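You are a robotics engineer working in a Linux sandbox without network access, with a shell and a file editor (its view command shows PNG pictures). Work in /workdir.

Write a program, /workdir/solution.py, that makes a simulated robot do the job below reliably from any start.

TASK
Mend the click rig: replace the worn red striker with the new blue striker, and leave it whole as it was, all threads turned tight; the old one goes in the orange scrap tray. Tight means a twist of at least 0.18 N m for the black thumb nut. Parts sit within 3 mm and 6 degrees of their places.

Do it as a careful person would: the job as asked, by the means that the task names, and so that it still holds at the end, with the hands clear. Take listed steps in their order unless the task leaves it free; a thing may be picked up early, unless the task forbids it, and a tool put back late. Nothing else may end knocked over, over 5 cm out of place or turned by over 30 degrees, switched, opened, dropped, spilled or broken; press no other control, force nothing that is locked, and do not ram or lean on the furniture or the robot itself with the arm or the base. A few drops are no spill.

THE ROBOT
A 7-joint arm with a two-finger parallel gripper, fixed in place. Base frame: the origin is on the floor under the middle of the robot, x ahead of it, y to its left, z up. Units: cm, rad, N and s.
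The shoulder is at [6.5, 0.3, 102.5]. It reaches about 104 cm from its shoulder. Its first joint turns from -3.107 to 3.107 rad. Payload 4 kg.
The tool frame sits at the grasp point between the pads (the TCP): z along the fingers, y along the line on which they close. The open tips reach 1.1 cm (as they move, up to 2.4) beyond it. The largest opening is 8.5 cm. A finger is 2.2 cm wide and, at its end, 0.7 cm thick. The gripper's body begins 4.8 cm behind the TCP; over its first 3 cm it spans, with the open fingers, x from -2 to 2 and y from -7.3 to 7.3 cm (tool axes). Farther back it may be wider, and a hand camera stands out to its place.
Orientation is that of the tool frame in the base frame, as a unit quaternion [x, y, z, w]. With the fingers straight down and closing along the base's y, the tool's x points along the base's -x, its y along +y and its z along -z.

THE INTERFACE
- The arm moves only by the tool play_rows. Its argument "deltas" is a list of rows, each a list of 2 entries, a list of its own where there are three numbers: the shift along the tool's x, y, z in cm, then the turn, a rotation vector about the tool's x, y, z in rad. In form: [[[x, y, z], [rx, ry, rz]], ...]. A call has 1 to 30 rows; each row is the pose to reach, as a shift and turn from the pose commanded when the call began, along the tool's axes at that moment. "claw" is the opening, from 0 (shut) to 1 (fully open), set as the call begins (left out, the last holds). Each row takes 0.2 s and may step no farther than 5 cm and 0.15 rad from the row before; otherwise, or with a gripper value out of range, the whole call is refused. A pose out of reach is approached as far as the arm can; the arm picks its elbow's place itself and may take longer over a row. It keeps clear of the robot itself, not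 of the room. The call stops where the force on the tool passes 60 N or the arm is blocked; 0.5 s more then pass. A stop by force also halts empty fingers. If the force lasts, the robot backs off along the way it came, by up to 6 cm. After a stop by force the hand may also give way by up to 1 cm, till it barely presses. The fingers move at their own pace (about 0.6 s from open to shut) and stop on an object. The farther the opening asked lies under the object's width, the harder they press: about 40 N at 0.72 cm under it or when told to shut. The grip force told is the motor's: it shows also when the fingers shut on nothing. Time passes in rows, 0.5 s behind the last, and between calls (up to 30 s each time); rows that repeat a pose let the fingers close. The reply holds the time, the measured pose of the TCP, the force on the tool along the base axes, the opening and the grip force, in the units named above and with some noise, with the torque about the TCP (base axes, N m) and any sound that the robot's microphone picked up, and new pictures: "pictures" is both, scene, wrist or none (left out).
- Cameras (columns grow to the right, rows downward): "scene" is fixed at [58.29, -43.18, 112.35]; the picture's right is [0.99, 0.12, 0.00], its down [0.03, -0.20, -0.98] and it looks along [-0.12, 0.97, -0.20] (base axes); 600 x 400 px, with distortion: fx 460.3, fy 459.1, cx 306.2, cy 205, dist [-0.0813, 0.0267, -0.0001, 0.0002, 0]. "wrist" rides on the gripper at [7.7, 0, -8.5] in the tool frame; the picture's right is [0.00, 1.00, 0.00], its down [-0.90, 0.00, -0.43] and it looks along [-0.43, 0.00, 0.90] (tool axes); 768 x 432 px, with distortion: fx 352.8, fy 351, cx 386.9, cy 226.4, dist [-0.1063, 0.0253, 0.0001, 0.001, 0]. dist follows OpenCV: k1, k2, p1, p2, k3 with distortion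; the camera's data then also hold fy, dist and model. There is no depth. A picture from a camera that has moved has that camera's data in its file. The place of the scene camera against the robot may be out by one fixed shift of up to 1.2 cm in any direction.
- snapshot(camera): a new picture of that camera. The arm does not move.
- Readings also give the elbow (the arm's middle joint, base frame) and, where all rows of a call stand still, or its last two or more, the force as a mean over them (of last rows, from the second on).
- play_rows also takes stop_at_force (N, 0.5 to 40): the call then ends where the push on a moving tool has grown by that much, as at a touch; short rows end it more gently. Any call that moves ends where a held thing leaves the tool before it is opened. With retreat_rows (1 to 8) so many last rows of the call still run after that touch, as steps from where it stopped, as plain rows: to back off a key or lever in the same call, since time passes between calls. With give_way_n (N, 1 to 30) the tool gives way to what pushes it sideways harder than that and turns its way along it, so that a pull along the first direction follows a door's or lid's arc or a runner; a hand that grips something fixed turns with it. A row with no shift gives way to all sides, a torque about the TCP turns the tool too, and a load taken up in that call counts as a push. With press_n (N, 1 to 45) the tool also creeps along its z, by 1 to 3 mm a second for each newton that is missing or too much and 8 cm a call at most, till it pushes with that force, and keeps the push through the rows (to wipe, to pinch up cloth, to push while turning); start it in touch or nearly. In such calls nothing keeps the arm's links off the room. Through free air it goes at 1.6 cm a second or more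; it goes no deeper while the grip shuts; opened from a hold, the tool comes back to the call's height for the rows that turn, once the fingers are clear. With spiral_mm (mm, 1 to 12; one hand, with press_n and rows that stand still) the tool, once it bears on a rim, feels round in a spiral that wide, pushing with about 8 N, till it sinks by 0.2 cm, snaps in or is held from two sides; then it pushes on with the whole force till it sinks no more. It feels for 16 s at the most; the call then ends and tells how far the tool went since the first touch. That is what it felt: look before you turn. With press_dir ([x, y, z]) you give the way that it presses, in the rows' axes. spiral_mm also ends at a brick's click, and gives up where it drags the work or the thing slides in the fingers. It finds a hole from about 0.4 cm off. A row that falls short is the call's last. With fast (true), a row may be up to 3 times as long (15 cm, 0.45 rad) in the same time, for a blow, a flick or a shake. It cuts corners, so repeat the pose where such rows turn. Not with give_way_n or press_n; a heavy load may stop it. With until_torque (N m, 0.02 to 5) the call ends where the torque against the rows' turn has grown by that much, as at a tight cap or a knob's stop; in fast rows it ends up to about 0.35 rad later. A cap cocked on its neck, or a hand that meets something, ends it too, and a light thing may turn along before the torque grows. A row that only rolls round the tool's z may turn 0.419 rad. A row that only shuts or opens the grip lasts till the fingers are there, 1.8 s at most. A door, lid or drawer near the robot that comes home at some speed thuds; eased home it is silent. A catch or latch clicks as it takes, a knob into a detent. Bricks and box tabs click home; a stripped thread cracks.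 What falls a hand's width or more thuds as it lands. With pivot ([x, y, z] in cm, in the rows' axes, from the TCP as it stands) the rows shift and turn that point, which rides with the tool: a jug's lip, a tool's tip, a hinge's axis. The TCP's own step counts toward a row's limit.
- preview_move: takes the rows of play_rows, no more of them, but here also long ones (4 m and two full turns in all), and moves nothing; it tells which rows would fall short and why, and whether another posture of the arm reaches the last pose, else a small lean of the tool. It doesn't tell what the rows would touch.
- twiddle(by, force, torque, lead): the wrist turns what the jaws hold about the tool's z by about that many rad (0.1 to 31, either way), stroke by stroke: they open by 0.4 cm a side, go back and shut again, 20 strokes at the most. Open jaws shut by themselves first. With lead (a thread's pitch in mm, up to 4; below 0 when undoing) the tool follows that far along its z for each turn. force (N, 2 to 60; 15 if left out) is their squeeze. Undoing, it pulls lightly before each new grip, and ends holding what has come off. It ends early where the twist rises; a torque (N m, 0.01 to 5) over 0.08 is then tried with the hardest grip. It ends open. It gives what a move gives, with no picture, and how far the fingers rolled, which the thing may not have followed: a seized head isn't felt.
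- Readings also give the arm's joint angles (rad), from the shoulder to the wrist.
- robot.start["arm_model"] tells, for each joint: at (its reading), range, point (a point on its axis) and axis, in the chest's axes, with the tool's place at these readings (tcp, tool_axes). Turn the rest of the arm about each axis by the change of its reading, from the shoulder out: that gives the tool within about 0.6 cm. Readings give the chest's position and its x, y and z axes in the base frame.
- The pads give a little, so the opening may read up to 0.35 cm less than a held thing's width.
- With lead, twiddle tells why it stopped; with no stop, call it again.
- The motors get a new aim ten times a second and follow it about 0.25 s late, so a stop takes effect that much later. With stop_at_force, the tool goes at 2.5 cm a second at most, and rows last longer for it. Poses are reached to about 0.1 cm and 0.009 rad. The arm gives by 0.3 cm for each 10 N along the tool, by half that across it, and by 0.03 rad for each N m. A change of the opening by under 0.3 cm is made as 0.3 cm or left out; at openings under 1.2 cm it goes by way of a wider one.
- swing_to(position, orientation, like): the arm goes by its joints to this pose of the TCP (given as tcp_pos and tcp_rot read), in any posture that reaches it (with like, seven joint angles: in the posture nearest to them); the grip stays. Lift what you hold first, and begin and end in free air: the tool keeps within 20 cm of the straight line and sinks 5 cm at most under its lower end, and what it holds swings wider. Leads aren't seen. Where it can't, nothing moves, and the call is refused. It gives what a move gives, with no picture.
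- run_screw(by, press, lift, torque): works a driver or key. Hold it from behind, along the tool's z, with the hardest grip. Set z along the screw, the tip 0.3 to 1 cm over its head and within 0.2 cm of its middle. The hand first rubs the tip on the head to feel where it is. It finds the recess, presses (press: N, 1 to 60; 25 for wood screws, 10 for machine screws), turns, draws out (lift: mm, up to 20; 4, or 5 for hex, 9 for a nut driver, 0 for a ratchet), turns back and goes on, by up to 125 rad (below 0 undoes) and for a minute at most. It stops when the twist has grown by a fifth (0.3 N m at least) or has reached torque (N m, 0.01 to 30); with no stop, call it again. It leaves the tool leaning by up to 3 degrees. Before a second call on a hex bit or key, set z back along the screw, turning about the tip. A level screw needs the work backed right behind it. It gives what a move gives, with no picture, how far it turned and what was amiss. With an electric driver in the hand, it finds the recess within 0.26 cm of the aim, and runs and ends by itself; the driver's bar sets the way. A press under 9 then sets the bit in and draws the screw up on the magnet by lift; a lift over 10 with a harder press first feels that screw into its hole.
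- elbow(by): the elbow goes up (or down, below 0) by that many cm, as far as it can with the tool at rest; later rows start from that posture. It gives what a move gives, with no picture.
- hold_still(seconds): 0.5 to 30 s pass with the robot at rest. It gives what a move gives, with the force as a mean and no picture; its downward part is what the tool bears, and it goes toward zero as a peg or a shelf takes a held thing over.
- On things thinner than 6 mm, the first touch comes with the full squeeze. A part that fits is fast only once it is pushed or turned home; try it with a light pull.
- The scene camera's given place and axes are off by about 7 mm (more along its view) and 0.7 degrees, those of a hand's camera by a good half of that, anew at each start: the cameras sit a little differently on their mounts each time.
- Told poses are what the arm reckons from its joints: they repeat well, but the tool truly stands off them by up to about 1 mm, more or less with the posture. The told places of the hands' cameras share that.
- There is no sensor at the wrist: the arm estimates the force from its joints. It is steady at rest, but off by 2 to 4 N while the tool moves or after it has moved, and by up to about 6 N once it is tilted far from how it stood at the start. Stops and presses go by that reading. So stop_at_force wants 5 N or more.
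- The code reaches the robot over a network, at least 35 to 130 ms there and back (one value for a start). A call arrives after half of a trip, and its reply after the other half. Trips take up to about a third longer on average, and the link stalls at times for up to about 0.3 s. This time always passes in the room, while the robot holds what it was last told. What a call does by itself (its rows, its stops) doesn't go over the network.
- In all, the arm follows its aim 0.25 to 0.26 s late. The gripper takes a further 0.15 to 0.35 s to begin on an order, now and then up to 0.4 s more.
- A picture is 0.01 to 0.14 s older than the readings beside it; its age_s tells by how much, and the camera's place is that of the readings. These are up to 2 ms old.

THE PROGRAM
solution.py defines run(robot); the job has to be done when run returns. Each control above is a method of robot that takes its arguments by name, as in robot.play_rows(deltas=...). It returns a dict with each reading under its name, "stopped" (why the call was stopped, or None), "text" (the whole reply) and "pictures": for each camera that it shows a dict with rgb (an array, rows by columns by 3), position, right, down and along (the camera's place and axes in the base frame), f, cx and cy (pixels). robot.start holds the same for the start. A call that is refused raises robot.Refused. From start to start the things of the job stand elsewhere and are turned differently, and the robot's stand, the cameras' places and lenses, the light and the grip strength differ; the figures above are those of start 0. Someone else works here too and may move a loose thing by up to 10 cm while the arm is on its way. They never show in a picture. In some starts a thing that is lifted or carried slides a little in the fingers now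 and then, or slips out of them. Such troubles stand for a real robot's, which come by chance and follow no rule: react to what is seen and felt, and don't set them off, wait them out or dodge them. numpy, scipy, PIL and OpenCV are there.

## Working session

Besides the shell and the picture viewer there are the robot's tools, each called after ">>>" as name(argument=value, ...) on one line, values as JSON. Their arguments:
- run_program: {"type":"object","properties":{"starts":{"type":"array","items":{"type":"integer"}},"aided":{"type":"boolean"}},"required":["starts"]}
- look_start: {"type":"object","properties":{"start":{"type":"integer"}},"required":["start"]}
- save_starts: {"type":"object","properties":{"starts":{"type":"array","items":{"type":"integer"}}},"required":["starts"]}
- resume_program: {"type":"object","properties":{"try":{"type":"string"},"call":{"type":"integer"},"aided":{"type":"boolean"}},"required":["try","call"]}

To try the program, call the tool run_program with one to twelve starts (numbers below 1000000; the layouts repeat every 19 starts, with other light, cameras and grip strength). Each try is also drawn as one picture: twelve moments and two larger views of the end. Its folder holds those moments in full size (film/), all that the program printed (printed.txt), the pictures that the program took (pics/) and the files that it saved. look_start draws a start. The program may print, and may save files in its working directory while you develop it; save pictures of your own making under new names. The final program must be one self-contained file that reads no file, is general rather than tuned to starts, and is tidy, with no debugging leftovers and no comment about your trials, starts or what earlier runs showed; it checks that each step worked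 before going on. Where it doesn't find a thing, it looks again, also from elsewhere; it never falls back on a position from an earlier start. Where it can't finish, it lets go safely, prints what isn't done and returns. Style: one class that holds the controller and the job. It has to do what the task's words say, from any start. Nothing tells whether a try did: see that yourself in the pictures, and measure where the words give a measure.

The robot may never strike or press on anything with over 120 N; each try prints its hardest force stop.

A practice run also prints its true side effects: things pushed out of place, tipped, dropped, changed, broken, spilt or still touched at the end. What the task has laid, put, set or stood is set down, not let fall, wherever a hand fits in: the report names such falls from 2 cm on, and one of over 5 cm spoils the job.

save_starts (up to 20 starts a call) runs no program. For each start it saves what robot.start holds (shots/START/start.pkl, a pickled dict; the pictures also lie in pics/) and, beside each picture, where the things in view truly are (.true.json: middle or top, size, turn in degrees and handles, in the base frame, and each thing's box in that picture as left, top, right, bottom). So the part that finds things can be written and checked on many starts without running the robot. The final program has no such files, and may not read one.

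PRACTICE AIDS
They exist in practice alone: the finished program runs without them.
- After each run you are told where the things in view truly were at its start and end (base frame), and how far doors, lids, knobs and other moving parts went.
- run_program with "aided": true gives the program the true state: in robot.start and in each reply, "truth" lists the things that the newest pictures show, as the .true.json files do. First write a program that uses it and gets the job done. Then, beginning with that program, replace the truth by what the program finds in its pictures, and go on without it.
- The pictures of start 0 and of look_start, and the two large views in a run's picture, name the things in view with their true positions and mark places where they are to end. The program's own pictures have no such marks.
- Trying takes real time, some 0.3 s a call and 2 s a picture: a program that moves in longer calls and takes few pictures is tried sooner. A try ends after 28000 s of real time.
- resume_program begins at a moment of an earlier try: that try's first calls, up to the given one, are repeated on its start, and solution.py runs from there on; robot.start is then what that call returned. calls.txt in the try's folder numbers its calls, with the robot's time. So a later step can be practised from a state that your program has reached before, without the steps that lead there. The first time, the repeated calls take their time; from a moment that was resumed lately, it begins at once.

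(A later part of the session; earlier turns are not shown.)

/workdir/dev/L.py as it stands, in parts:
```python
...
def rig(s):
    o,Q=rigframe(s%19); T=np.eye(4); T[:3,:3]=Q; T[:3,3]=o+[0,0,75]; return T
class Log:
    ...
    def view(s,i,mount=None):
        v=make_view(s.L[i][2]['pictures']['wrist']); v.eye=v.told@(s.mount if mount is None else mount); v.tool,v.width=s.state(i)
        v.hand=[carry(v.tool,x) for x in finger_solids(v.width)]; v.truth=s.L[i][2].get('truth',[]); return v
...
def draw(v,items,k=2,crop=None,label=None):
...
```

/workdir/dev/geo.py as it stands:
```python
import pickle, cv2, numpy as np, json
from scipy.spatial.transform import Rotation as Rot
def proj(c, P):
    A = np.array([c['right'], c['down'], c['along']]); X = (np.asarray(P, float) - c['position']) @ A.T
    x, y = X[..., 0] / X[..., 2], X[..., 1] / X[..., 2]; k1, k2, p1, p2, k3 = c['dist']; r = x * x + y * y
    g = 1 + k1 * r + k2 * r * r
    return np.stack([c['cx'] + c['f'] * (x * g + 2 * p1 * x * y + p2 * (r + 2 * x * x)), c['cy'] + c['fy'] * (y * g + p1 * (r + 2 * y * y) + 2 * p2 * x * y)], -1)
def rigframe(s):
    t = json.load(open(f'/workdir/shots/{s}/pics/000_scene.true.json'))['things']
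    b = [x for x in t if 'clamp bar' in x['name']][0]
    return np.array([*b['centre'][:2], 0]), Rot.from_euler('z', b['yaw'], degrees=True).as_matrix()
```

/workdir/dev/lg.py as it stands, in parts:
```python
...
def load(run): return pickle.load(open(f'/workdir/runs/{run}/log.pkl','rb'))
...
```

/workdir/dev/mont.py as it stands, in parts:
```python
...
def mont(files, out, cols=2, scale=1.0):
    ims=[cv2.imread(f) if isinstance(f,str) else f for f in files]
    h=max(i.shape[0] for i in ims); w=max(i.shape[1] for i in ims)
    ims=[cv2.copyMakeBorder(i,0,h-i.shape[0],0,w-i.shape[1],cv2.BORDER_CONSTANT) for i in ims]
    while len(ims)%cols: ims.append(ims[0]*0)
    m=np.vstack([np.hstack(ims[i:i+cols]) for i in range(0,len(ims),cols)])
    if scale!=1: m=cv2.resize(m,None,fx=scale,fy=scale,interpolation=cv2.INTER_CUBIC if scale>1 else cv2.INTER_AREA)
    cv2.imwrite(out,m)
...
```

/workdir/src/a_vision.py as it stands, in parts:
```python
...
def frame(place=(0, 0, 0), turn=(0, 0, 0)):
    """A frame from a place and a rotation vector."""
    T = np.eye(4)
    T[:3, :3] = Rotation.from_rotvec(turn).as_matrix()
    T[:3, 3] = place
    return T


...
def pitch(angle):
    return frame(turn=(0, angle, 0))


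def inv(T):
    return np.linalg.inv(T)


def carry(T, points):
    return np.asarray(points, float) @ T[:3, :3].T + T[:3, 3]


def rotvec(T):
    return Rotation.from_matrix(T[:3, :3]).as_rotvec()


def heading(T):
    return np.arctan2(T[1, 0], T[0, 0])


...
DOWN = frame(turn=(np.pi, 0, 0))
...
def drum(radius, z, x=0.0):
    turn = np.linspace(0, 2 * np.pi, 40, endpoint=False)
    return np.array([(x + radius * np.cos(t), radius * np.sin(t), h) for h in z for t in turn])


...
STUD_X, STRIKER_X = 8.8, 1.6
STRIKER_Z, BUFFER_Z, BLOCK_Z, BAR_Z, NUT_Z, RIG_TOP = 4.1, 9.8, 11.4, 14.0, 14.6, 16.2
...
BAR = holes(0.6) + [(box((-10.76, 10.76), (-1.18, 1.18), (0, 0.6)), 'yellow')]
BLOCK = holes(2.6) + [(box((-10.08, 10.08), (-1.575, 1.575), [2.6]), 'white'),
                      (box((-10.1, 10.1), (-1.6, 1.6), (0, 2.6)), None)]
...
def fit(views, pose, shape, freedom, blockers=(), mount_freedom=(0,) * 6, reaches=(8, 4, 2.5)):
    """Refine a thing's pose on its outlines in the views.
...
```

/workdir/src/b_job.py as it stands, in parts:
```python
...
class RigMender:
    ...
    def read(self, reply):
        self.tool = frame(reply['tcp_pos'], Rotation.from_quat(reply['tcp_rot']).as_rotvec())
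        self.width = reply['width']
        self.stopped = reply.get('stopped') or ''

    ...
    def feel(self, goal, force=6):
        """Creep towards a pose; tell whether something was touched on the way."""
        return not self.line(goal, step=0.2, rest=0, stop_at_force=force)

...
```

View /workdir/start0/pics/000_scene.png

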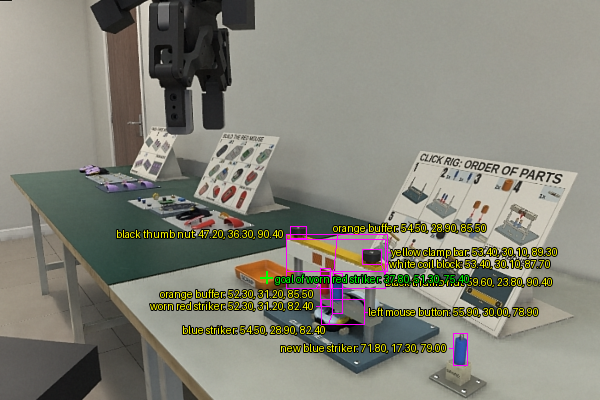

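```bash
cd /workdir && cat > dev/bias.py <<'EOF'
exec(open('/workdir/dev/L.py').read())
import re
np.set_printoptions(precision=3)
for s in (190,192,193,194,195,196,197,202,208):
    lg=Log(f'013_start{s}'); st=pickle.load(open(f'/workdir/runs/013_start{s}/states.pkl','rb'))
    calls=[c for c,_ in st]
    print('#####',s,'rig err',(inv(lg.true)@lg.rig)[:3,3],np.degrees(heading(inv(lg.true)@lg.rig)).round(2))
    for name,shape,z,k_off,k_on,w in (('block',BLOCK,BLOCK_Z,4,10,3.2),('bar',BAR,BAR_Z,3,11,2.4)):
        home=lg.rig@frame((0,0,z))
        sn=[i for i in lg.snaps if calls[k_off]<i<calls[k_off+1]]
        studs=[carry(lg.rig, drum(0.4,(z+(2.6 if name=='block' else .6), RIG_TOP), x)) for x in (-STUD_X, STUD_X)]
        for i in sn[:2]:
            v=lg.view(i); f=fit([v],home,shape,(0.3,0.3,0,0,0,0.02),studs,reaches=(7,3,2.5)); d=inv(home)@f.pose
            print(name,'home',i,(inv(lg.rig)@v.tool)[:3,3].round(1),d[:2,3],np.degrees(heading(d)).round(2),round(f.match,2),f.count)
        sn=[i for i in lg.snaps if calls[k_on]<i<calls[k_on+1]]
        n=0
        for i in sn:
            v=lg.view(i); t=(inv(lg.rig)@v.tool)[:3,3]
            if abs(v.width-w)<0.1 and abs(t[1])<0.5 and n<2:
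                n+=1
                g=frame((-2,0,3.05 if name=='block' else 2.51))@DOWN
                f=fit([v],v.tool@g,shape,(0.3,0.3,0,0,0,0.02),[],reaches=(7,3,2.5)); d=inv(g)@inv(v.tool)@f.pose
                print(name,'hand',i,t.round(1),d[:2,3],np.degrees(heading(d)).round(2),round(f.match,2),f.count)
EOF
python3 dev/bias.py
```

```text
##### 190 rig err [0.006 0.012 0.06 ] -0.03
block home 110 [ 2.  0. 24.] [0.022 0.013] 0.1 0.97 168
block home 114 [ 2.   0.  18.9] [0.049 0.015] 0.12 1.0 210
block hand 244 [ 2.1 -0.  21.7] [-0.043  0.034] -0.03 0.79 124
block hand 247 [ 2.1  0.  14.5] [-0.029  0.019] 0.0 0.76 118
bar home 87 [ 2.  0. 24.] [ 0.024 -0.011] 0.01 0.98 178
bar home 91 [ 2.   0.  21.1] [ 0.016 -0.011] 0.02 0.99 202
bar hand 267 [ 1.9 -0.  21.2] [0.04  0.034] 0.02 0.91 159
bar hand 270 [ 2.   0.  16.5] [0.044 0.03 ] 0.05 0.92 163
##### 192 rig err [ 0.08  -0.025  0.005] 0.02
block home 110 [ 2.  0. 24.] [ 0.022 -0.015] 0.03 0.99 179
block home 114 [ 2.   0.  18.9] [-0.022 -0.01 ] 0.01 0.93 209
block hand 244 [ 2.  -0.  21.8] [ 0.009 -0.014] 0.18 0.93 143
block hand 249 [ 2.   0.  20.5] [-0.052 -0.016] 0.07 0.45 70
bar home 87 [ 2.  0. 24.] [-0.003  0.006] 0.01 0.98 186
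bar home 91 [ 2.  0. 21.] [0.01 0.01] -0.0 0.98 210
bar hand 395 [ 2.  -0.  21.1] [0.006 0.046] -0.01 0.92 160
bar hand 399 [ 2.   0.  16.4] [0.01  0.044] 0.17 0.9 157
##### 193 rig err [-0.058 -0.018 -0.015] 0.01
block home 110 [ 2. -0. 24.] [ 0.003 -0.024] 0.05 0.99 180
block home 114 [ 2. -0. 19.] [ 0.013 -0.008] 0.02 0.92 205
block hand 252 [ 2.  -0.  21.8] [-0.021 -0.024] -0.06 0.92 147
block hand 255 [ 2.   0.1 14.5] [-0.018 -0.049] -0.01 0.73 116
bar home 87 [ 2.  0. 24.] [0.    0.007] -0.01 0.99 188
bar home 91 [ 2.  0. 21.] [-0.025  0.012] -0.0 0.98 211
bar hand 275 [ 2.  -0.  21.3] [ 0.017 -0.001] -0.17 0.95 170
bar hand 280 [ 2.  -0.  19.3] [0.035 0.009] -0.19 0.99 177
##### 194 rig err [ 0.027 -0.027 -0.025] -0.04
block home 110 [ 2. -0. 24.] [ 0.004 -0.046] -0.04 0.99 176
block home 114 [ 2.  -0.  18.9] [-0.022 -0.035] -0.03 0.83 184
block hand 246 [ 2.  -0.1 21.8] [ 0.051 -0.004] -0.01 0.87 132
block hand 249 [ 2.  -0.1 14.5] [ 0.027 -0.02 ] -0.0 0.75 114
bar home 87 [ 2.  0. 24.] [ 0.002 -0.011] -0.0 0.99 186
bar home 91 [ 2.   0.  21.1] [ 0.001 -0.018] -0.01 0.99 209
bar hand 269 [ 2.   0.  21.2] [ 0.016 -0.024] -0.03 0.94 160
bar hand 272 [ 2.   0.1 16.6] [-0.021 -0.03 ] -0.08 0.92 156
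##### 195 rig err [ 0.025 -0.096  0.   ] 0.0
block home 110 [ 2.  0. 24.] [-0.011  0.001] 0.02 0.99 176
block home 114 [ 2.  -0.  18.9] [-0.021  0.001] -0.02 0.86 186
block hand 246 [ 2.1  0.  21.7] [-0.042 -0.051] -0.14 0.93 139
block hand 251 [ 2.1 -0.  20.4] [-0.047 -0.056] -0.0 0.87 131
bar home 87 [ 2. -0. 24.] [-0.021 -0.011] -0.03 0.99 185
bar home 91 [ 2. -0. 21.] [-0.01  -0.018] -0.02 0.99 206
bar hand 379 [ 2.   0.  21.3] [-0.061 -0.058] -0.12 0.99 167
bar hand 382 [ 2.   0.  16.6] [-0.039 -0.054] -0.07 0.93 157
##### 196 rig err [ 0.078 -0.002 -0.005] -0.02
block home 128 [ 2. -0. 24.] [0.006 0.016] 0.05 0.99 180
block home 132 [ 2.  -0.1 18.9] [0.011 0.013] 0.08 0.97 219
block hand 262 [ 1.9  0.  21.7] [0.053 0.03 ] -0.1 0.86 138
block hand 267 [ 1.9  0.  20.5] [0.015 0.035] -0.07 0.9 143
bar home 91 [ 2.  0. 24.] [-0.016 -0.023] 0.01 0.97 186
bar home 95 [ 2.   0.  21.1] [-0.024 -0.013] 0.01 0.91 198
bar hand 396 [ 1.9 -0.  21.2] [0.048 0.01 ] 0.16 0.68 122
bar hand 399 [ 2.1  0.  16.7] [ 0.018 -0.016] 0.16 0.73 130
##### 197 rig err [ 0.019 -0.013 -0.005] 0.08
block home 126 [ 2.  0. 24.] [ 0.014 -0.009] 0.02 1.0 184
block home 130 [ 2.  -0.  18.9] [ 0.013 -0.002] -0.02 0.91 210
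block hand 303 [ 2.   0.  21.7] [-0.014  0.017] -0.02 0.9 138
block hand 308 [ 2.   0.  20.5] [-0.084 -0.01 ] 0.09 0.4 61
bar home 87 [ 2.  -0.1 24. ] [-0.017  0.01 ] -0.03 0.98 192
bar home 91 [ 2.  -0.  21.1] [ 0.021 -0.008] -0.01 0.99 218
bar hand 331 [ 2.   0.  21.2] [-0.009  0.02 ] -0.11 0.89 154
bar hand 334 [ 2.   0.1 16.8] [-0.021 -0.007] 0.03 0.89 154
##### 202 rig err [-0.066 -0.04  -0.015] -0.05
block home 110 [ 2.  -0.1 24. ] [-0.017 -0.012] 0.02 1.0 188
block home 114 [ 2. -0. 19.] [-0.043 -0.021] 0.02 0.91 192
block hand 244 [ 2.   0.  21.8] [ 0.006 -0.063] 0.3 0.89 126
block hand 249 [ 2.   0.  20.5] [ 0.044 -0.041] 0.24 0.79 112
bar home 87 [ 2. -0. 24.] [-0.021 -0.001] 0.04 0.98 194
bar home 91 [ 2.   0.  21.1] [-0.055 -0.021] 0.08 0.95 214
bar hand 272 [ 2.   0.  21.2] [-0.01  -0.003] 0.05 0.76 122
bar hand 275 [ 2.   0.1 16.5] [ 0.016 -0.017] 0.1 0.78 125
##### 208 rig err [-0.097 -0.044  0.095] 0.11
block home 110 [ 2. -0. 24.] [-0.012  0.016] 0.02 1.0 186
block home 114 [ 2.   0.  18.9] [-0.013 -0.013] 0.03 0.84 194
block hand 246 [ 1.9 -0.  21.7] [-0.003 -0.031] -0.12 0.88 135
block hand 249 [ 2.   0.  14.5] [-0.016 -0.046] -0.07 0.74 113
bar home 87 [ 2.  0. 24.] [-0.005 -0.007] -0.0 0.99 193
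bar home 91 [ 2. -0. 21.] [-0.007  0.005] 0.03 0.99 220
bar hand 269 [ 2.   0.1 21.2] [-0.023 -0.066] -0.25 0.95 164
bar hand 272 [ 2.   0.  16.5] [-0.004 -0.037] -0.26 0.91 158
```

```bash
cd /workdir && for s in 190 192 193 194 195 196 197 202 208; do echo "######## $s"; awk '/=== step (8|9|12|13) /{p=1} /=== (step (10|11)|recheck)/{p=0} p' runs/013_start$s/trace.txt | awk '/===/{print; q=0} /--- seat/{q=1} /--- (release|confirm)/{q=0} q' | grep -E "===|TOUCH|force=12|grip|twidd" | sed 's/stop_at_force/F/; s/play_ t=[0-9.]* //; s/stopped in //' | cut -c1-100 | awk '/grip/{g=$0; next} {print $0 "   <" g; g=""}' | sed 's/ grip True//; s/tilt//; s/   */ /g' | cut -c1-150 | head -24; done
```

```text
######## 190
=== step 8 put_on new striker call 184 <
[201] [-1.55 0.02 10.18] y0.1 w=1.59 Fz=1.4 F=6.00 row 18 TOUCH < [-0.07 0. 6.16] p-0.3 err [-0.04 -0.01 0.02] 0
=== step 9 put_on buffer call 205 < [-0.07 0. 6.16] p-0.3 err [-0.04 0.02 -0.02] 0
[223] [-1.68 -0.01 12.46] y0.1 w=1.59 Fz=-0.5 F=6.00 row 11 TOUCH < [0.04 0. 2.67] p-0.0 err [0.02 0.01 0.07] 0
=== step 12 screw_on left thumb nut call 273 < [-0.01 0. 2.67] p-0.0 err [-0.05 0.07 0.05] 0
[291] [-8.81 0.02 18.87] y0.0 w=2.81 Fz=-0.7 F=6.00 row 7 TOUCH < [0.02 0. 2.72] p0.1 err [-0.03 0.02 0.08] 0
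[295] [-8.8 -0.07 18.11] y0.0 w=2.81 Fz=0.7 F=6.00 row 11 TOUCH < [0.04 0. 2.72] p0.1 err [-0. 0.04 0.07] 0
[297] twidd t=912.4 [-8.75 -0.02 17.95] y-100.7 w=4.16 Fz=0.3 by=31.00 lead=1.25 force=30.00 torque= < [0.04 0. 2.72] p0.1 err [ 0. -0.05 0.13] 0
[298] twidd t=972.5 [-8.8 -0.05 17.78] y-100.9 w=4.21 Fz=0.1 by=31.00 lead=1.25 force=30.00 torque= <
[299] twidd t=1039.5 [-8.79 -0.06 17.69] y15.7 w=4.21 Fz=-0.5 by=31.00 lead=1.25 force=30.00 torque= <
[300] twidd t=1051.3 [-8.77 -0.05 17.69] y12.4 w=3.92 Fz=0.5 by=31.00 lead=1.25 force=30.00 torque=0 <
=== step 13 screw_on right thumb nut call 302 <
[320] [ 8.8 -0.05 18.13] y-0.1 w=2.75 Fz=1.1 F=6.00 row 11 TOUCH < [0.01 0. 2.75] p0.0 err [-0.01 -0.02 0.08] 0
[322] twidd t=1141.7 [ 8.87 -0.05 17.93] y-110.3 w=4.16 Fz=0.0 by=31.00 lead=1.25 force=30.00 torque < [0.02 0. 2.75] p0.0 err [-0.01 0.03 0.12] 0
[323] twidd t=1201.2 [ 8.85 -0.05 17.71] y-110.4 w=4.16 Fz=0.2 by=31.00 lead=1.25 force=30.00 torque <
[324] twidd t=1267.9 [ 8.89 -0.05 17.62] y52.5 w=4.0 Fz=0.4 by=31.00 lead=1.25 force=30.00 torque=0. <
[325] twidd t=1279.8 [ 8.9 -0.04 17.63] y47.9 w=3.92 Fz=-0.1 by=31.00 lead=1.25 force=30.00 torque= <
######## 192
=== step 8 put_on new striker call 184 <
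[201] [-1.67 -0.04 10.14] y-0.1 w=1.6 Fz=2.1 F=6.00 row 18 TOUCH < [0.01 0. 6.03] p-0.1 err [0.06 0.05 0.11] 0
=== step 9 put_on buffer call 205 < [0.01 0. 6.03] p-0.1 err [0.06 0.01 0.02] 0
[223] [-1.59 -0.03 12.41] y0.1 w=1.55 Fz=2.3 F=6.00 row 10 TOUCH < [-0.05 0. 2.62] p-0.3 err [ 0.03 0. -0.09] 0
=== step 12 screw_on left thumb nut call 402 < [-0.01 0. 2.62] p-0.3 err [ 0.04 -0.06 -0. ] 0
[420] [-8.81 -0.01 18.08] y0.2 w=2.75 Fz=1.8 F=6.00 row 10 TOUCH < [0.04 0. 2.7 ] p-0.1 err [ 0.06 -0.01 -0.03] 0
[422] twidd t=1120.9 [-8.81 -0.04 17.9 ] y-100.1 w=4.12 Fz=1.3 by=31.00 lead=1.25 force=30.00 torque < [0.06 0. 2.7 ] p-0.1 err [ 0.1 -0.04 0.07] 0
[423] twidd t=1180.8 [-8.81 0.04 17.77] y-100.3 w=4.08 Fz=1.3 by=31.00 lead=1.25 force=30.00 torque <
[424] twidd t=1246.7 [-8.83 -0.03 17.61] y68.0 w=4.0 Fz=0.3 by=31.00 lead=1.25 force=30.00 torque=0. <
[425] twidd t=1259.0 [-8.84 -0.04 17.61] y54.4 w=4.08 Fz=1.4 by=31.00 lead=1.25 force=30.00 torque=0 <
=== step 13 screw_on right thumb nut call 427 <
[445] [ 8.77 -0.04 18.09] y0.1 w=2.8 Fz=2.7 F=6.00 row 9 TOUCH < [0.03 0. 2.7 ] p-0.3 err [ 0.09 -0.04 0.03] 0
[447] twidd t=1351.2 [ 8.76 -0.05 17.9 ] y-110.2 w=4.15 Fz=1.0 by=31.00 lead=1.25 force=30.00 torque < [0.08 0. 2.7 ] p-0.3 err [0.1 0.01 0.08] 0
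[448] twidd t=1411.7 [ 8.77 -0. 17.67] y-110.6 w=4.15 Fz=2.6 by=31.00 lead=1.25 force=30.00 torque <
[449] twidd t=1477.8 [ 8.73 -0.06 17.57] y46.7 w=4.2 Fz=1.9 by=31.00 lead=1.25 force=30.00 torque=0. <
[450] twidd t=1489.9 [ 8.72 -0.06 17.59] y44.3 w=3.88 Fz=-1.4 by=31.00 lead=1.25 force=30.00 torque= <
######## 193
=== step 8 put_on new striker call 184 <
[201] [-1.93 -0.16 10.38] y30.2 w=1.6 Fz=-0.8 F=6.00 row 18 TOUCH < [-1.16 0. 6.17] p-14.3 err [-0.03 -0.02 0.11] 0
=== step 9 put_on buffer call 205 < [-1.18 0. 6.17] p-14.3 err [0.05 0.01 0. ] 0
[231] [-1.68 -0.01 12.49] y-0.2 w=1.56 Fz=-0.2 F=6.00 row 12 TOUCH < [0.03 0. 2.68] p0.1 err [-0.05 0.03 0.01] 0
=== step 12 screw_on left thumb nut call 286 < [0.07 0. 2.68] p0.1 err [ 0.03 -0.03 -0. ] 0
[304] [-8.75 0.01 18.11] y0.2 w=2.8 Fz=-0.5 F=6.00 row 9 TOUCH < [-0.02 0. 2.73] p-0.2 err [ 0.05 -0.07 0.05] 0
[306] twidd t=924.9 [-8.75 -0.02 17.85] y-100.4 w=4.2 Fz=-0.8 by=31.00 lead=1.25 force=30.00 torque= < [-0. 0. 2.73] p-0.2 err [-0.01 -0.01 0.05] 0
[307] twidd t=985.3 [-8.76 0.03 17.69] y-100.5 w=4.16 Fz=-1.3 by=31.00 lead=1.25 force=30.00 torque <
[308] twidd t=1052.8 [-8.66 0.01 17.56] y13.4 w=4.2 Fz=-1.8 by=31.00 lead=1.25 force=30.00 torque=0 <
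[309] twidd t=1064.9 [-8.59 0.02 17.61] y9.5 w=3.92 Fz=-2.3 by=31.00 lead=1.25 force=30.00 torque=0 <
=== step 13 screw_on right thumb nut call 311 <
[329] [ 8.82 0.02 18.09] y0.2 w=2.8 Fz=-2.0 F=6.00 row 11 TOUCH < [0.05 0. 2.72] p0.1 err [-0.02 -0.04 -0.01] 0
[331] twidd t=1156.7 [ 8.84 -0.02 17.93] y-99.8 w=4.16 Fz=-1.9 by=31.00 lead=1.25 force=30.00 torque < [0.02 0. 2.72] p0.1 err [-0.03 0. 0.04] 0
[332] twidd t=1217.3 [ 8.81 0.04 17.71] y-110.0 w=4.16 Fz=-1.4 by=31.00 lead=1.25 force=30.00 torqu <
[333] twidd t=1285.3 [ 8.85 -0. 17.6 ] y16.0 w=4.2 Fz=-1.3 by=31.00 lead=1.25 force=30.00 torque=0 <
[334] twidd t=1297.2 [ 8.89 0.01 17.62] y10.4 w=3.92 Fz=-2.5 by=31.00 lead=1.25 force=30.00 torque= <
######## 194
=== step 8 put_on new striker call 186 <
[203] [-2. 0.21 10.31] y-30.0 w=1.6 Fz=2.4 F=6.00 row 18 TOUCH < [-1.08 0. 6.15] p-14.5 err [ 0.05 -0.05 0.05] 1
=== step 9 put_on buffer call 207 < [-1.05 0. 6.15] p-14.5 err [ 0.08 -0.07 -0.03] 0
[225] [-1.6 0.05 12.45] y0.0 w=1.6 Fz=1.2 F=6.00 row 11 TOUCH < [-0.03 0. 2.67] p-0.2 err [-0.09 0.03 -0.09] 0
=== step 12 screw_on left thumb nut call 275 < [-0.01 0. 2.67] p-0.2 err [-0.07 0.02 -0.04] 0
[293] [-8.85 0. 18.05] y-0.1 w=2.79 Fz=2.4 F=6.00 row 11 TOUCH < [0.05 0. 2.71] p0.0 err [ 0.02 -0.03 -0.03] 0
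[295] twidd t=923.2 [-8.76 0.07 17.83] y-90.3 w=4.2 Fz=0.6 by=31.00 lead=1.25 force=30.00 torque=0. < [0.05 0. 2.71] p0.0 err [ 0.03 -0.02 -0. ] 0
[296] twidd t=982.9 [-8.82 0.02 17.57] y-90.6 w=4.16 Fz=1.7 by=31.00 lead=1.25 force=30.00 torque=0 <
[297] twidd t=1051.1 [-8.77 0.02 17.46] y17.9 w=4.2 Fz=0.6 by=31.00 lead=1.25 force=30.00 torque=0. <
[298] twidd t=1063.2 [-8.74 0.03 17.47] y15.5 w=3.87 Fz=-0.4 by=31.00 lead=1.25 force=30.00 torque= <
=== step 13 screw_on right thumb nut call 300 <
[318] [ 8.79 0.02 18.09] y0.0 w=2.79 Fz=1.5 F=6.00 row 11 TOUCH < [0.06 0. 2.7 ] p0.1 err [0.07 0.01 0.01] 0
[320] twidd t=1154.2 [ 8.8 0.01 17.76] y-100.8 w=4.16 Fz=1.1 by=31.00 lead=1.25 force=30.00 torque < [0.05 0. 2.7 ] p0.1 err [ 0.06 -0.01 0.04] 0
[321] twidd t=1214.3 [ 8.8 -0.01 17.49] y-100.5 w=4.16 Fz=0.1 by=31.00 lead=1.25 force=30.00 torque <
[322] twidd t=1281.3 [ 9.02 0.05 17.27] y17.3 w=4.2 Fz=0.9 by=31.00 lead=1.25 force=30.00 torque=0. <
[323] twidd t=1293.1 [ 9.04 0.06 17.24] y14.4 w=3.87 Fz=0.6 by=31.00 lead=1.25 force=30.00 torque=0 <
######## 195
=== step 8 put_on new striker call 186 <
[203] [-1.99 -0.2 10.31] y30.1 w=1.6 Fz=0.5 F=6.00 row 18 TOUCH < [-1.08 0. 6.12] p-14.2 err [ 0.01 -0.07 0.01] 0
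=== step 9 put_on buffer call 207 < [-1.06 0. 6.12] p-14.2 err [0.05 0.02 0.02] 0
[225] [-1.57 0.02 12.47] y-0.0 w=1.6 Fz=0.8 F=6.00 row 12 TOUCH < [-0.01 0. 2.68] p-0.2 err [-0.07 -0.04 -0.02] 0
=== step 12 screw_on left thumb nut call 385 < [-0.02 0. 2.68] p-0.2 err [-0.06 0.02 -0.01] 0
[403] [-8.8 0.06 18.04] y-0.0 w=2.81 Fz=-1.6 F=6.00 row 11 TOUCH < [-0.04 0. 2.68] p-0.0 err [-0.03 -0.02 -0.07] 0
[405] twidd t=1091.6 [-8.76 0.08 17.84] y-90.4 w=4.14 Fz=-0.3 by=31.00 lead=1.25 force=30.00 torque < [0.03 0. 2.68] p-0.0 err [ 0.05 -0.03 0.04] 0
[406] twidd t=1152.2 [-8.76 0.08 17.65] y-90.6 w=4.14 Fz=0.1 by=31.00 lead=1.25 force=30.00 torque= <
[407] twidd t=1220.0 [-8.79 0.05 17.42] y21.3 w=4.22 Fz=0.5 by=31.00 lead=1.25 force=30.00 torque=0 <
[408] twidd t=1231.9 [-8.81 0.05 17.41] y14.7 w=3.88 Fz=-0.1 by=31.00 lead=1.25 force=30.00 torque= <
=== step 13 screw_on right thumb nut call 410 <
[428] [ 8.83 0.09 18.06] y-0.0 w=2.81 Fz=0.3 F=6.00 row 11 TOUCH < [-0.01 0. 2.69] p0.1 err [-0. 0.03 0.01] 0
[430] twidd t=1321.8 [ 8.81 0.12 17.83] y-100.2 w=4.14 Fz=-0.1 by=31.00 lead=1.25 force=30.00 torqu < [0. 0. 2.69] p0.1 err [ 0.05 -0.01 0.05] 0
[431] twidd t=1381.6 [ 8.82 0.08 17.7 ] y-100.0 w=4.14 Fz=0.7 by=31.00 lead=1.25 force=30.00 torque <
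[432] twidd t=1447.7 [ 8.82 0.07 17.69] y46.8 w=4.14 Fz=-0.4 by=31.00 lead=1.25 force=30.00 torque= <
[433] twidd t=1461.8 [ 8.8 0.07 17.69] y5.7 w=4.22 Fz=-0.1 by=31.00 lead=1.25 force=30.00 torque=0 <
[434] twidd t=1473.8 [ 8.8 0.07 17.68] y3.5 w=3.91 Fz=-0.1 by=31.00 lead=1.25 force=30.00 torque=0 <
######## 196
=== step 8 put_on new striker call 202 <
[219] [-1.55 -0.03 10.14] y0.1 w=1.6 Fz=0.8 F=6.00 row 18 TOUCH < [-0.04 0. 6.04] p0.0 err [ 0.05 -0.02 0.1 ] 0
=== step 9 put_on buffer call 223 < [-0.04 0. 6.04] p0.0 err [ 0.05 -0.02 -0. ] 0
[241] [-1.62 0.02 12.5 ] y0.1 w=1.6 Fz=1.4 F=6.00 row 12 TOUCH < [0.05 0. 2.7 ] p0.0 err [ 0.06 -0. 0.02] 0
=== step 12 screw_on left thumb nut call 402 < [0.03 0. 2.7 ] p0.0 err [ 0.04 0.02 -0. ] 0
[420] [-8.81 -0.06 18.07] y0.1 w=2.8 Fz=2.2 F=6.00 row 10 TOUCH < [-0.03 0. 2.74] p-0.0 err [ 0.01 0.02 -0.01] 1
[422] twidd t=1119.8 [-8.81 -0.04 17.86] y-100.0 w=4.2 Fz=0.0 by=31.00 lead=1.25 force=30.00 torque= < [0.02 0. 2.74] p-0.0 err [ 0.05 -0.06 0.01] 0
[423] twidd t=1180.0 [-8.85 -0.09 17.74] y-100.2 w=4.2 Fz=0.3 by=31.00 lead=1.25 force=30.00 torque= <
[424] twidd t=1254.9 [-8.8 -0.03 17.66] y16.6 w=4.2 Fz=0.7 by=31.00 lead=1.25 force=30.00 torque=0. <
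[425] twidd t=1266.7 [-8.78 -0.04 17.66] y12.4 w=3.92 Fz=-0.2 by=31.00 lead=1.25 force=30.00 torque= <
=== step 13 screw_on right thumb nut call 427 <
[445] [ 8.82 -0.02 18.74] y0.2 w=2.8 Fz=0.6 F=6.00 row 7 TOUCH < [-0.04 0. 2.74] p-0.0 err [ 0.02 0. -0.12] 0
[449] [ 8.77 0.04 18.77] y0.2 w=2.8 Fz=0.4 F=6.00 row 7 TOUCH < [0.04 0. 2.74] p-0.0 err [ 0.02 -0.01 -0.07] 0
[453] [ 8.83 0.06 18.88] y0.2 w=2.8 Fz=2.2 F=6.00 row 7 TOUCH < [0.04 0. 2.74] p-0.0 err [ 0.09 0.02 -0.07] 0
[457] [ 8.8 0.12 18.88] y0.2 w=2.8 Fz=1.6 F=6.00 row 7 TOUCH < [-0.02 0. 2.74] p-0.0 err [ 0.08 0.02 -0.1 ] 0
[461] [ 8.78 0.03 18.78] y0.2 w=2.8 Fz=0.3 F=6.00 row 7 TOUCH < [-0.04 0. 2.74] p-0.0 err [-0.06 0.01 -0.11] 0
[465] [ 8.76 -0.02 18.04] y0.2 w=2.8 Fz=1.4 F=6.00 row 11 TOUCH < [-0.04 0. 2.74] p-0.0 err [ 0.05 -0.02 -0.05] 0
[467] twidd t=1384.3 [ 8.77 -0.09 17.82] y-110.6 w=4.16 Fz=0.4 by=31.00 lead=1.25 force=30.00 torque < [-0.01 0. 2.74] p-0.0 err [-0. 0.04 -0.02] 0
[468] twidd t=1444.2 [ 8.76 -0.02 17.6 ] y-111.0 w=4.16 Fz=-0.2 by=31.00 lead=1.25 force=30.00 torqu <
[469] twidd t=1512.7 [ 8.75 -0.02 17.51] y16.8 w=4.2 Fz=1.0 by=31.00 lead=1.25 force=30.00 torque=0. <
[470] twidd t=1524.8 [ 8.75 -0.03 17.5 ] y10.5 w=3.92 Fz=0.9 by=31.00 lead=1.25 force=30.00 torque=0 <
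######## 197
=== step 8 put_on new striker call 227 <
[244] [-1.61 0.04 10.12] y-0.1 w=1.59 Fz=-0.2 F=6.00 row 18 TOUCH < [0.01 0. 5.99] p0.1 
=== step 9 put_on buffer call 248 < [0.01 0. 5.99] p0.1 
[266] [-1.46 0.09 12.33] y-0.1 w=1.48 Fz=1.1 F=6.00 row 12 TOUCH < [-0.14 0. 2.64] p0.1 
=== step 12 screw_on left thumb nut call 364 < [0.03 0. 2.39] p0.2 
[382] [-8.81 0. 18.05] y-0.0 w=2.81 Fz=1.9 F=6.00 row 11 TOUCH < [0.02 0. 2.7 ] p-0.1 err [-0.04 0.01 -0.04] 0
[384] twidd t=1031.4 [-8.8 0.01 17.77] y-100.2 w=4.22 Fz=0.7 by=31.00 lead=1.25 force=30.00 torque < [0.01 0. 2.7 ] p-0.1 err [-0.01 -0.02 0.03] 0
[385] twidd t=1092.8 [-8.78 0.12 17.47] y-100.3 w=4.14 Fz=0.2 by=31.00 lead=1.25 force=30.00 torque <
[386] twidd t=1160.8 [-8.82 -0.02 17.1 ] y18.2 w=4.14 Fz=1.7 by=31.00 lead=1.25 force=30.00 torque=0 <
[387] twidd t=1173.0 [-8.82 -0.01 17.08] y11.9 w=3.89 Fz=1.0 by=31.00 lead=1.25 force=30.00 torque=0 <
=== step 13 screw_on right thumb nut call 389 <
[407] [ 8.83 -0.02 18.1 ] y-0.0 w=2.81 Fz=0.7 F=6.00 row 11 TOUCH < [-0. 0. 2.73] p-0.1 err [ 0.04 0.01 -0.03] 0
[409] twidd t=1264.9 [ 8.84 0.01 17.83] y-110.3 w=4.22 Fz=-0.7 by=31.00 lead=1.25 force=30.00 torqu < [-0.01 0. 2.73] p-0.1 err [0. 0.05 0.05] 0
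[410] twidd t=1325.1 [ 8.81 -0.01 17.59] y-110.6 w=4.14 Fz=-0.2 by=31.00 lead=1.25 force=30.00 torqu <
[411] twidd t=1393.2 [ 8.82 0. 17.44] y15.0 w=4.22 Fz=-1.2 by=31.00 lead=1.25 force=30.00 torque= <
[412] twidd t=1405.0 [ 8.83 0.01 17.43] y12.9 w=3.92 Fz=-0.2 by=31.00 lead=1.25 force=30.00 torque= <
######## 202
=== step 8 put_on new striker call 184 <
[201] [-1.53 0.02 10.15] y-0.1 w=1.58 Fz=-0.9 F=6.00 row 18 TOUCH < [-0.03 0. 6.03] p0.0 err [-0.03 0.01 0.09] 0
=== step 9 put_on buffer call 205 < [-0.03 0. 6.03] p0.0 err [-0.07 -0.02 0.01] 0
[223] [-1.62 -0.03 12.43] y-0.1 w=1.48 Fz=-0.7 F=6.00 row 12 TOUCH < [0.03 0. 2.67] p0.0 err [-0.09 -0.01 -0.03] 0
=== step 12 screw_on left thumb nut call 278 < [0. 0. 2.67] p0.0 err [-0.06 0.01 -0.05] 0
[296] [-8.83 0. 18.1 ] y0.0 w=2.77 Fz=1.5 F=6.00 row 10 TOUCH < [0.05 0. 2.72] p-0.0 err [0.02 0.07 0.01] 0
[298] twidd t=907.7 [-8.74 -0.01 17.87] y-100.1 w=4.18 Fz=-0.9 by=31.00 lead=1.25 force=30.00 torque < [0.06 0. 2.72] p-0.0 err [0. 0.05 0.05] 0
[299] twidd t=967.8 [-8.78 -0. 17.76] y-99.9 w=4.18 Fz=-0.3 by=31.00 lead=1.25 force=30.00 torque= <
[300] twidd t=1034.2 [-8.78 0.03 17.54] y56.6 w=4.1 Fz=-2.0 by=31.00 lead=1.25 force=30.00 torque=0 <
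[301] twidd t=1046.4 [-8.79 0.01 17.54] y51.4 w=3.92 Fz=-2.0 by=31.00 lead=1.25 force=30.00 torque= <
=== step 13 screw_on right thumb nut call 303 <
[321] [ 8.77 0.04 18.11] y0.0 w=2.81 Fz=-0.2 F=6.00 row 11 TOUCH < [0.04 0. 2.74] p-0.0 err [-0.09 0.01 -0.03] 0
[323] twidd t=1137.2 [ 8.86 0.05 17.88] y-110.2 w=4.21 Fz=0.7 by=31.00 lead=1.25 force=30.00 torque < [0.06 0. 2.74] p-0.0 err [-0.01 -0.01 0.04] 0
[324] twidd t=1196.7 [ 8.83 0.03 17.57] y-110.1 w=4.21 Fz=-0.4 by=31.00 lead=1.25 force=30.00 torqu <
[325] twidd t=1263.5 [ 8.78 -0.01 17.46] y17.8 w=4.21 Fz=0.7 by=31.00 lead=1.25 force=30.00 torque=0 <
[326] twidd t=1275.1 [ 8.8 -0. 17.46] y16.2 w=3.92 Fz=0.8 by=31.00 lead=1.25 force=30.00 torque=0 <
######## 208
=== step 8 put_on new striker call 186 <
[203] [-2. -0.17 10.3 ] y30.0 w=1.6 Fz=0.3 F=6.00 row 18 TOUCH < [-1.07 0. 6.11] p-14.0 err [-0.07 0.07 0.19] 0
=== step 9 put_on buffer call 207 < [-1.06 0. 6.11] p-14.0 err [-0.11 0. 0.11] 0
[225] [-1.66 0.03 12.47] y-0.2 w=1.6 Fz=-1.3 F=6.00 row 11 TOUCH < [0.04 0. 2.64] p0.1 err [-0.06 0.06 0.14] 0
=== step 12 screw_on left thumb nut call 275 < [0.05 0. 2.64] p0.1 err [-0.02 0.08 0.13] 0
[293] [-8.8 0.07 18.09] y0.1 w=2.64 Fz=0.8 F=6.00 row 11 TOUCH < [0.04 0. 2.7 ] p-0.1 err [-0.06 0.02 0.08] 0
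[295] twidd t=932.8 [-8.76 0.05 17.91] y-90.1 w=3.87 Fz=1.8 by=31.00 lead=1.25 force=30.00 torque=0 < [0.06 0. 2.7 ] p-0.1 err [-0.03 0.02 0.17] 0
[296] twidd t=993.2 [-8.79 0.11 17.74] y-90.1 w=3.87 Fz=-0.8 by=31.00 lead=1.25 force=30.00 torque= <
[297] twidd t=1067.8 [-8.74 0.1 17.51] y44.7 w=3.92 Fz=-0.6 by=31.00 lead=1.25 force=30.00 torque= <
[298] twidd t=1079.9 [-8.75 0.09 17.52] y41.3 w=3.92 Fz=0.8 by=31.00 lead=1.25 force=30.00 torque=0 <
=== step 13 screw_on right thumb nut call 300 <
[318] [ 8.84 0.08 18.11] y-0.1 w=2.8 Fz=-0.9 F=6.00 row 11 TOUCH < [-0. 0. 2.74] p-0.0 err [-0.06 0.06 0.11] 0
[320] twidd t=1170.7 [ 8.84 0.05 17.86] y-99.5 w=4.19 Fz=-0.4 by=31.00 lead=1.25 force=30.00 torque < [-0.01 0. 2.74] p-0.0 err [-0.07 0.05 0.15] 0
[321] twidd t=1230.9 [ 8.8 -0. 17.69] y-99.6 w=4.19 Fz=-1.8 by=31.00 lead=1.25 force=30.00 torque <
[322] twidd t=1299.0 [ 8.84 0.09 17.45] y16.7 w=4.19 Fz=-0.8 by=31.00 lead=1.25 force=30.00 torque= <
[323] twidd t=1311.1 [ 8.87 0.08 17.45] y13.9 w=3.92 Fz=0.5 by=31.00 lead=1.25 force=30.00 torque=0 <
```

```bash
cd /workdir && sed -n '/=== step 10/,/\[262\]/p' runs/013_start192/trace.txt | tail -42 | cut -c1-140; cat > dev/t1.py <<'EOF'
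exec(open('/workdir/dev/L.py').read())
lg=Log('013_start192')
ims=[]
for i in [i for i in lg.snaps if 248<i<260]:
    v=lg.view(i)
    t=[t for t in v.truth if 'block' in t['name']][0]
    print(i,t, (inv(lg.rig)@v.tool)[:3,3], np.degrees(rotvec(inv(DOWN)@inv(lg.rig)@v.tool)))
    g=frame((-1.66,0,3.25))@pitch(np.radians(7.1))@DOWN
    ims.append(draw(v,[(v.tool@g,BLOCK)],k=2,crop=(230,0,550,432),label=i))
mont(ims[1:],'/workdir/v/a.png',3)
EOF
python3 dev/t1.py
```

```text
[237] play_ t=785.2 [  1.97 -11.42   3.09] y0.1 w=5.05 Fz=2.0 stop_at_force=10.00 
[238] play_ t=787.0 [  1.97 -11.41   3.1 ] y0.1 w=3.2 Fz=1.8 claw=0.00 
[239] snap wrist
      fit m1.00 n153
      fit m1.00 n153
    grip True [-2.03  0.    3.09] p-0.1 err [0.03 0.02 0.01] tilt 0
[240] play_ t=788.8 [  2.02 -11.37   4.1 ] y0.1 w=3.2 Fz=-2.0 stop_at_force=20.00 
--- seat coil block
[241] play_ t=790.9 [  1.97 -11.42  22.98] y0.1 w=3.2 Fz=-2.0  
[242] swing t=792.8 [ 2.08 -0.   22.87] y0.1 w=3.2 Fz=-1.1  
[243] play_ t=793.9 [ 2.03 -0.   21.81] y0.1 w=3.2 Fz=-0.8  
[244] snap wrist
      fit m0.92 n142
      fit m0.92 n142
    grip True [-2.    0.    3.09] p-0.1 err [0.05 0.04 0.02] tilt 0
[245] play_ t=796.1 [ 2.06  0.05 19.89] y0.1 w=3.2 Fz=0.4 stop_at_force=10.00 
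[246] play_ t=799.6 [ 2.03  0.06 17.67] y-0.1 w=3.2 Fz=0.2 stop_at_force=6.00 stopped in row 15 TOUCH
[247] play_ t=801.9 [ 1.91  0.05 17.24] y0.1 w=3.2 Fz=1.0 stop_at_force=12.00 stopped in row 8 TOUCH
[248] play_ t=804.5 [ 2.05  0.02 20.54] y0.1 w=3.2 Fz=-2.1  
[249] snap wrist
      fit m0.43 n67
      fit m0.73 n118
    grip True [-1.89  0.    3.19] p3.7 err [ 0.16 -0.01  0.06] tilt 4
[250] play_ t=806.2 [ 2.11 -0.   19.79] y0.1 w=3.2 Fz=-0.9 stop_at_force=10.00 
[251] play_ t=809.6 [ 2.11  0.05 17.65] y0.1 w=3.2 Fz=-0.3 stop_at_force=6.00 stopped in row 14 TOUCH
[252] play_ t=811.8 [ 2.06  0.09 17.2 ] y-0.1 w=3.2 Fz=0.3 stop_at_force=12.00 stopped in row 7 TOUCH
[253] play_ t=814.4 [ 2.08  0.06 20.44] y-0.1 w=3.2 Fz=-3.3  
[254] snap wrist
      fit m0.48 n79
      fit m0.68 n116
    grip True [-1.67  0.    3.25] p7.1 err [0.2  0.04 0.02] tilt 3
[255] play_ t=816.1 [ 2.14  0.18 19.77] y0.1 w=3.2 Fz=-0.7 stop_at_force=10.00 
[256] play_ t=818.0 [ 2.13  0.09 19.13] y-0.0 w=3.2 Fz=-2.2 stop_at_force=6.00 stopped in row 6 TOUCH
[257] play_ t=819.6 [ 2.13  0.13 20.47] y0.1 w=3.2 Fz=-2.8  
[258] snap wrist
      fit m0.72 n121
      fit m0.71 n122
    grip True [-1.65  0.    3.25] p7.1 err [0.23 0.03 0.07] tilt 0
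[259] play_ t=821.3 [ 1.96  0.22 19.89] y0.1 w=3.2 Fz=-1.3 stop_at_force=10.00 
[260] play_ t=822.9 [ 1.9   0.17 19.26] y0.1 w=3.2 Fz=0.2 stop_at_force=6.00 stopped in row 5 TOUCH
[261] play_ t=824.5 [ 1.99  0.13 20.43] y0.1 w=3.2 Fz=-3.5  
[262] snap wrist
249 {'name': 'white coil block', 'centre': [53.4, 30.1, 93.6], 'size': [20.2, 3.2, 2.6], 'yaw': -45.0, 'tilt': 4, 'foot_top_z': [91.7, 95.5]} [ 2.05  0.02 20.54] [ 0.    0.   -0.06]
254 {'name': 'white coil block', 'centre': [53.4, 30.1, 93.6], 'size': [20.2, 3.2, 2.6], 'yaw': -45.0, 'tilt': 3, 'foot_top_z': [91.7, 95.5]} [ 2.08  0.06 20.44] [ 0.02 -3.85  0.09]
258 {'name': 'white coil block', 'centre': [53.4, 30.2, 93.7], 'size': [20.2, 3.2, 2.6], 'yaw': -45.0, 'tilt': 0, 'foot_top_z': [92.4, 95.0]} [ 2.13  0.13 20.47] [-0.05 -7.31 -0.07]
```

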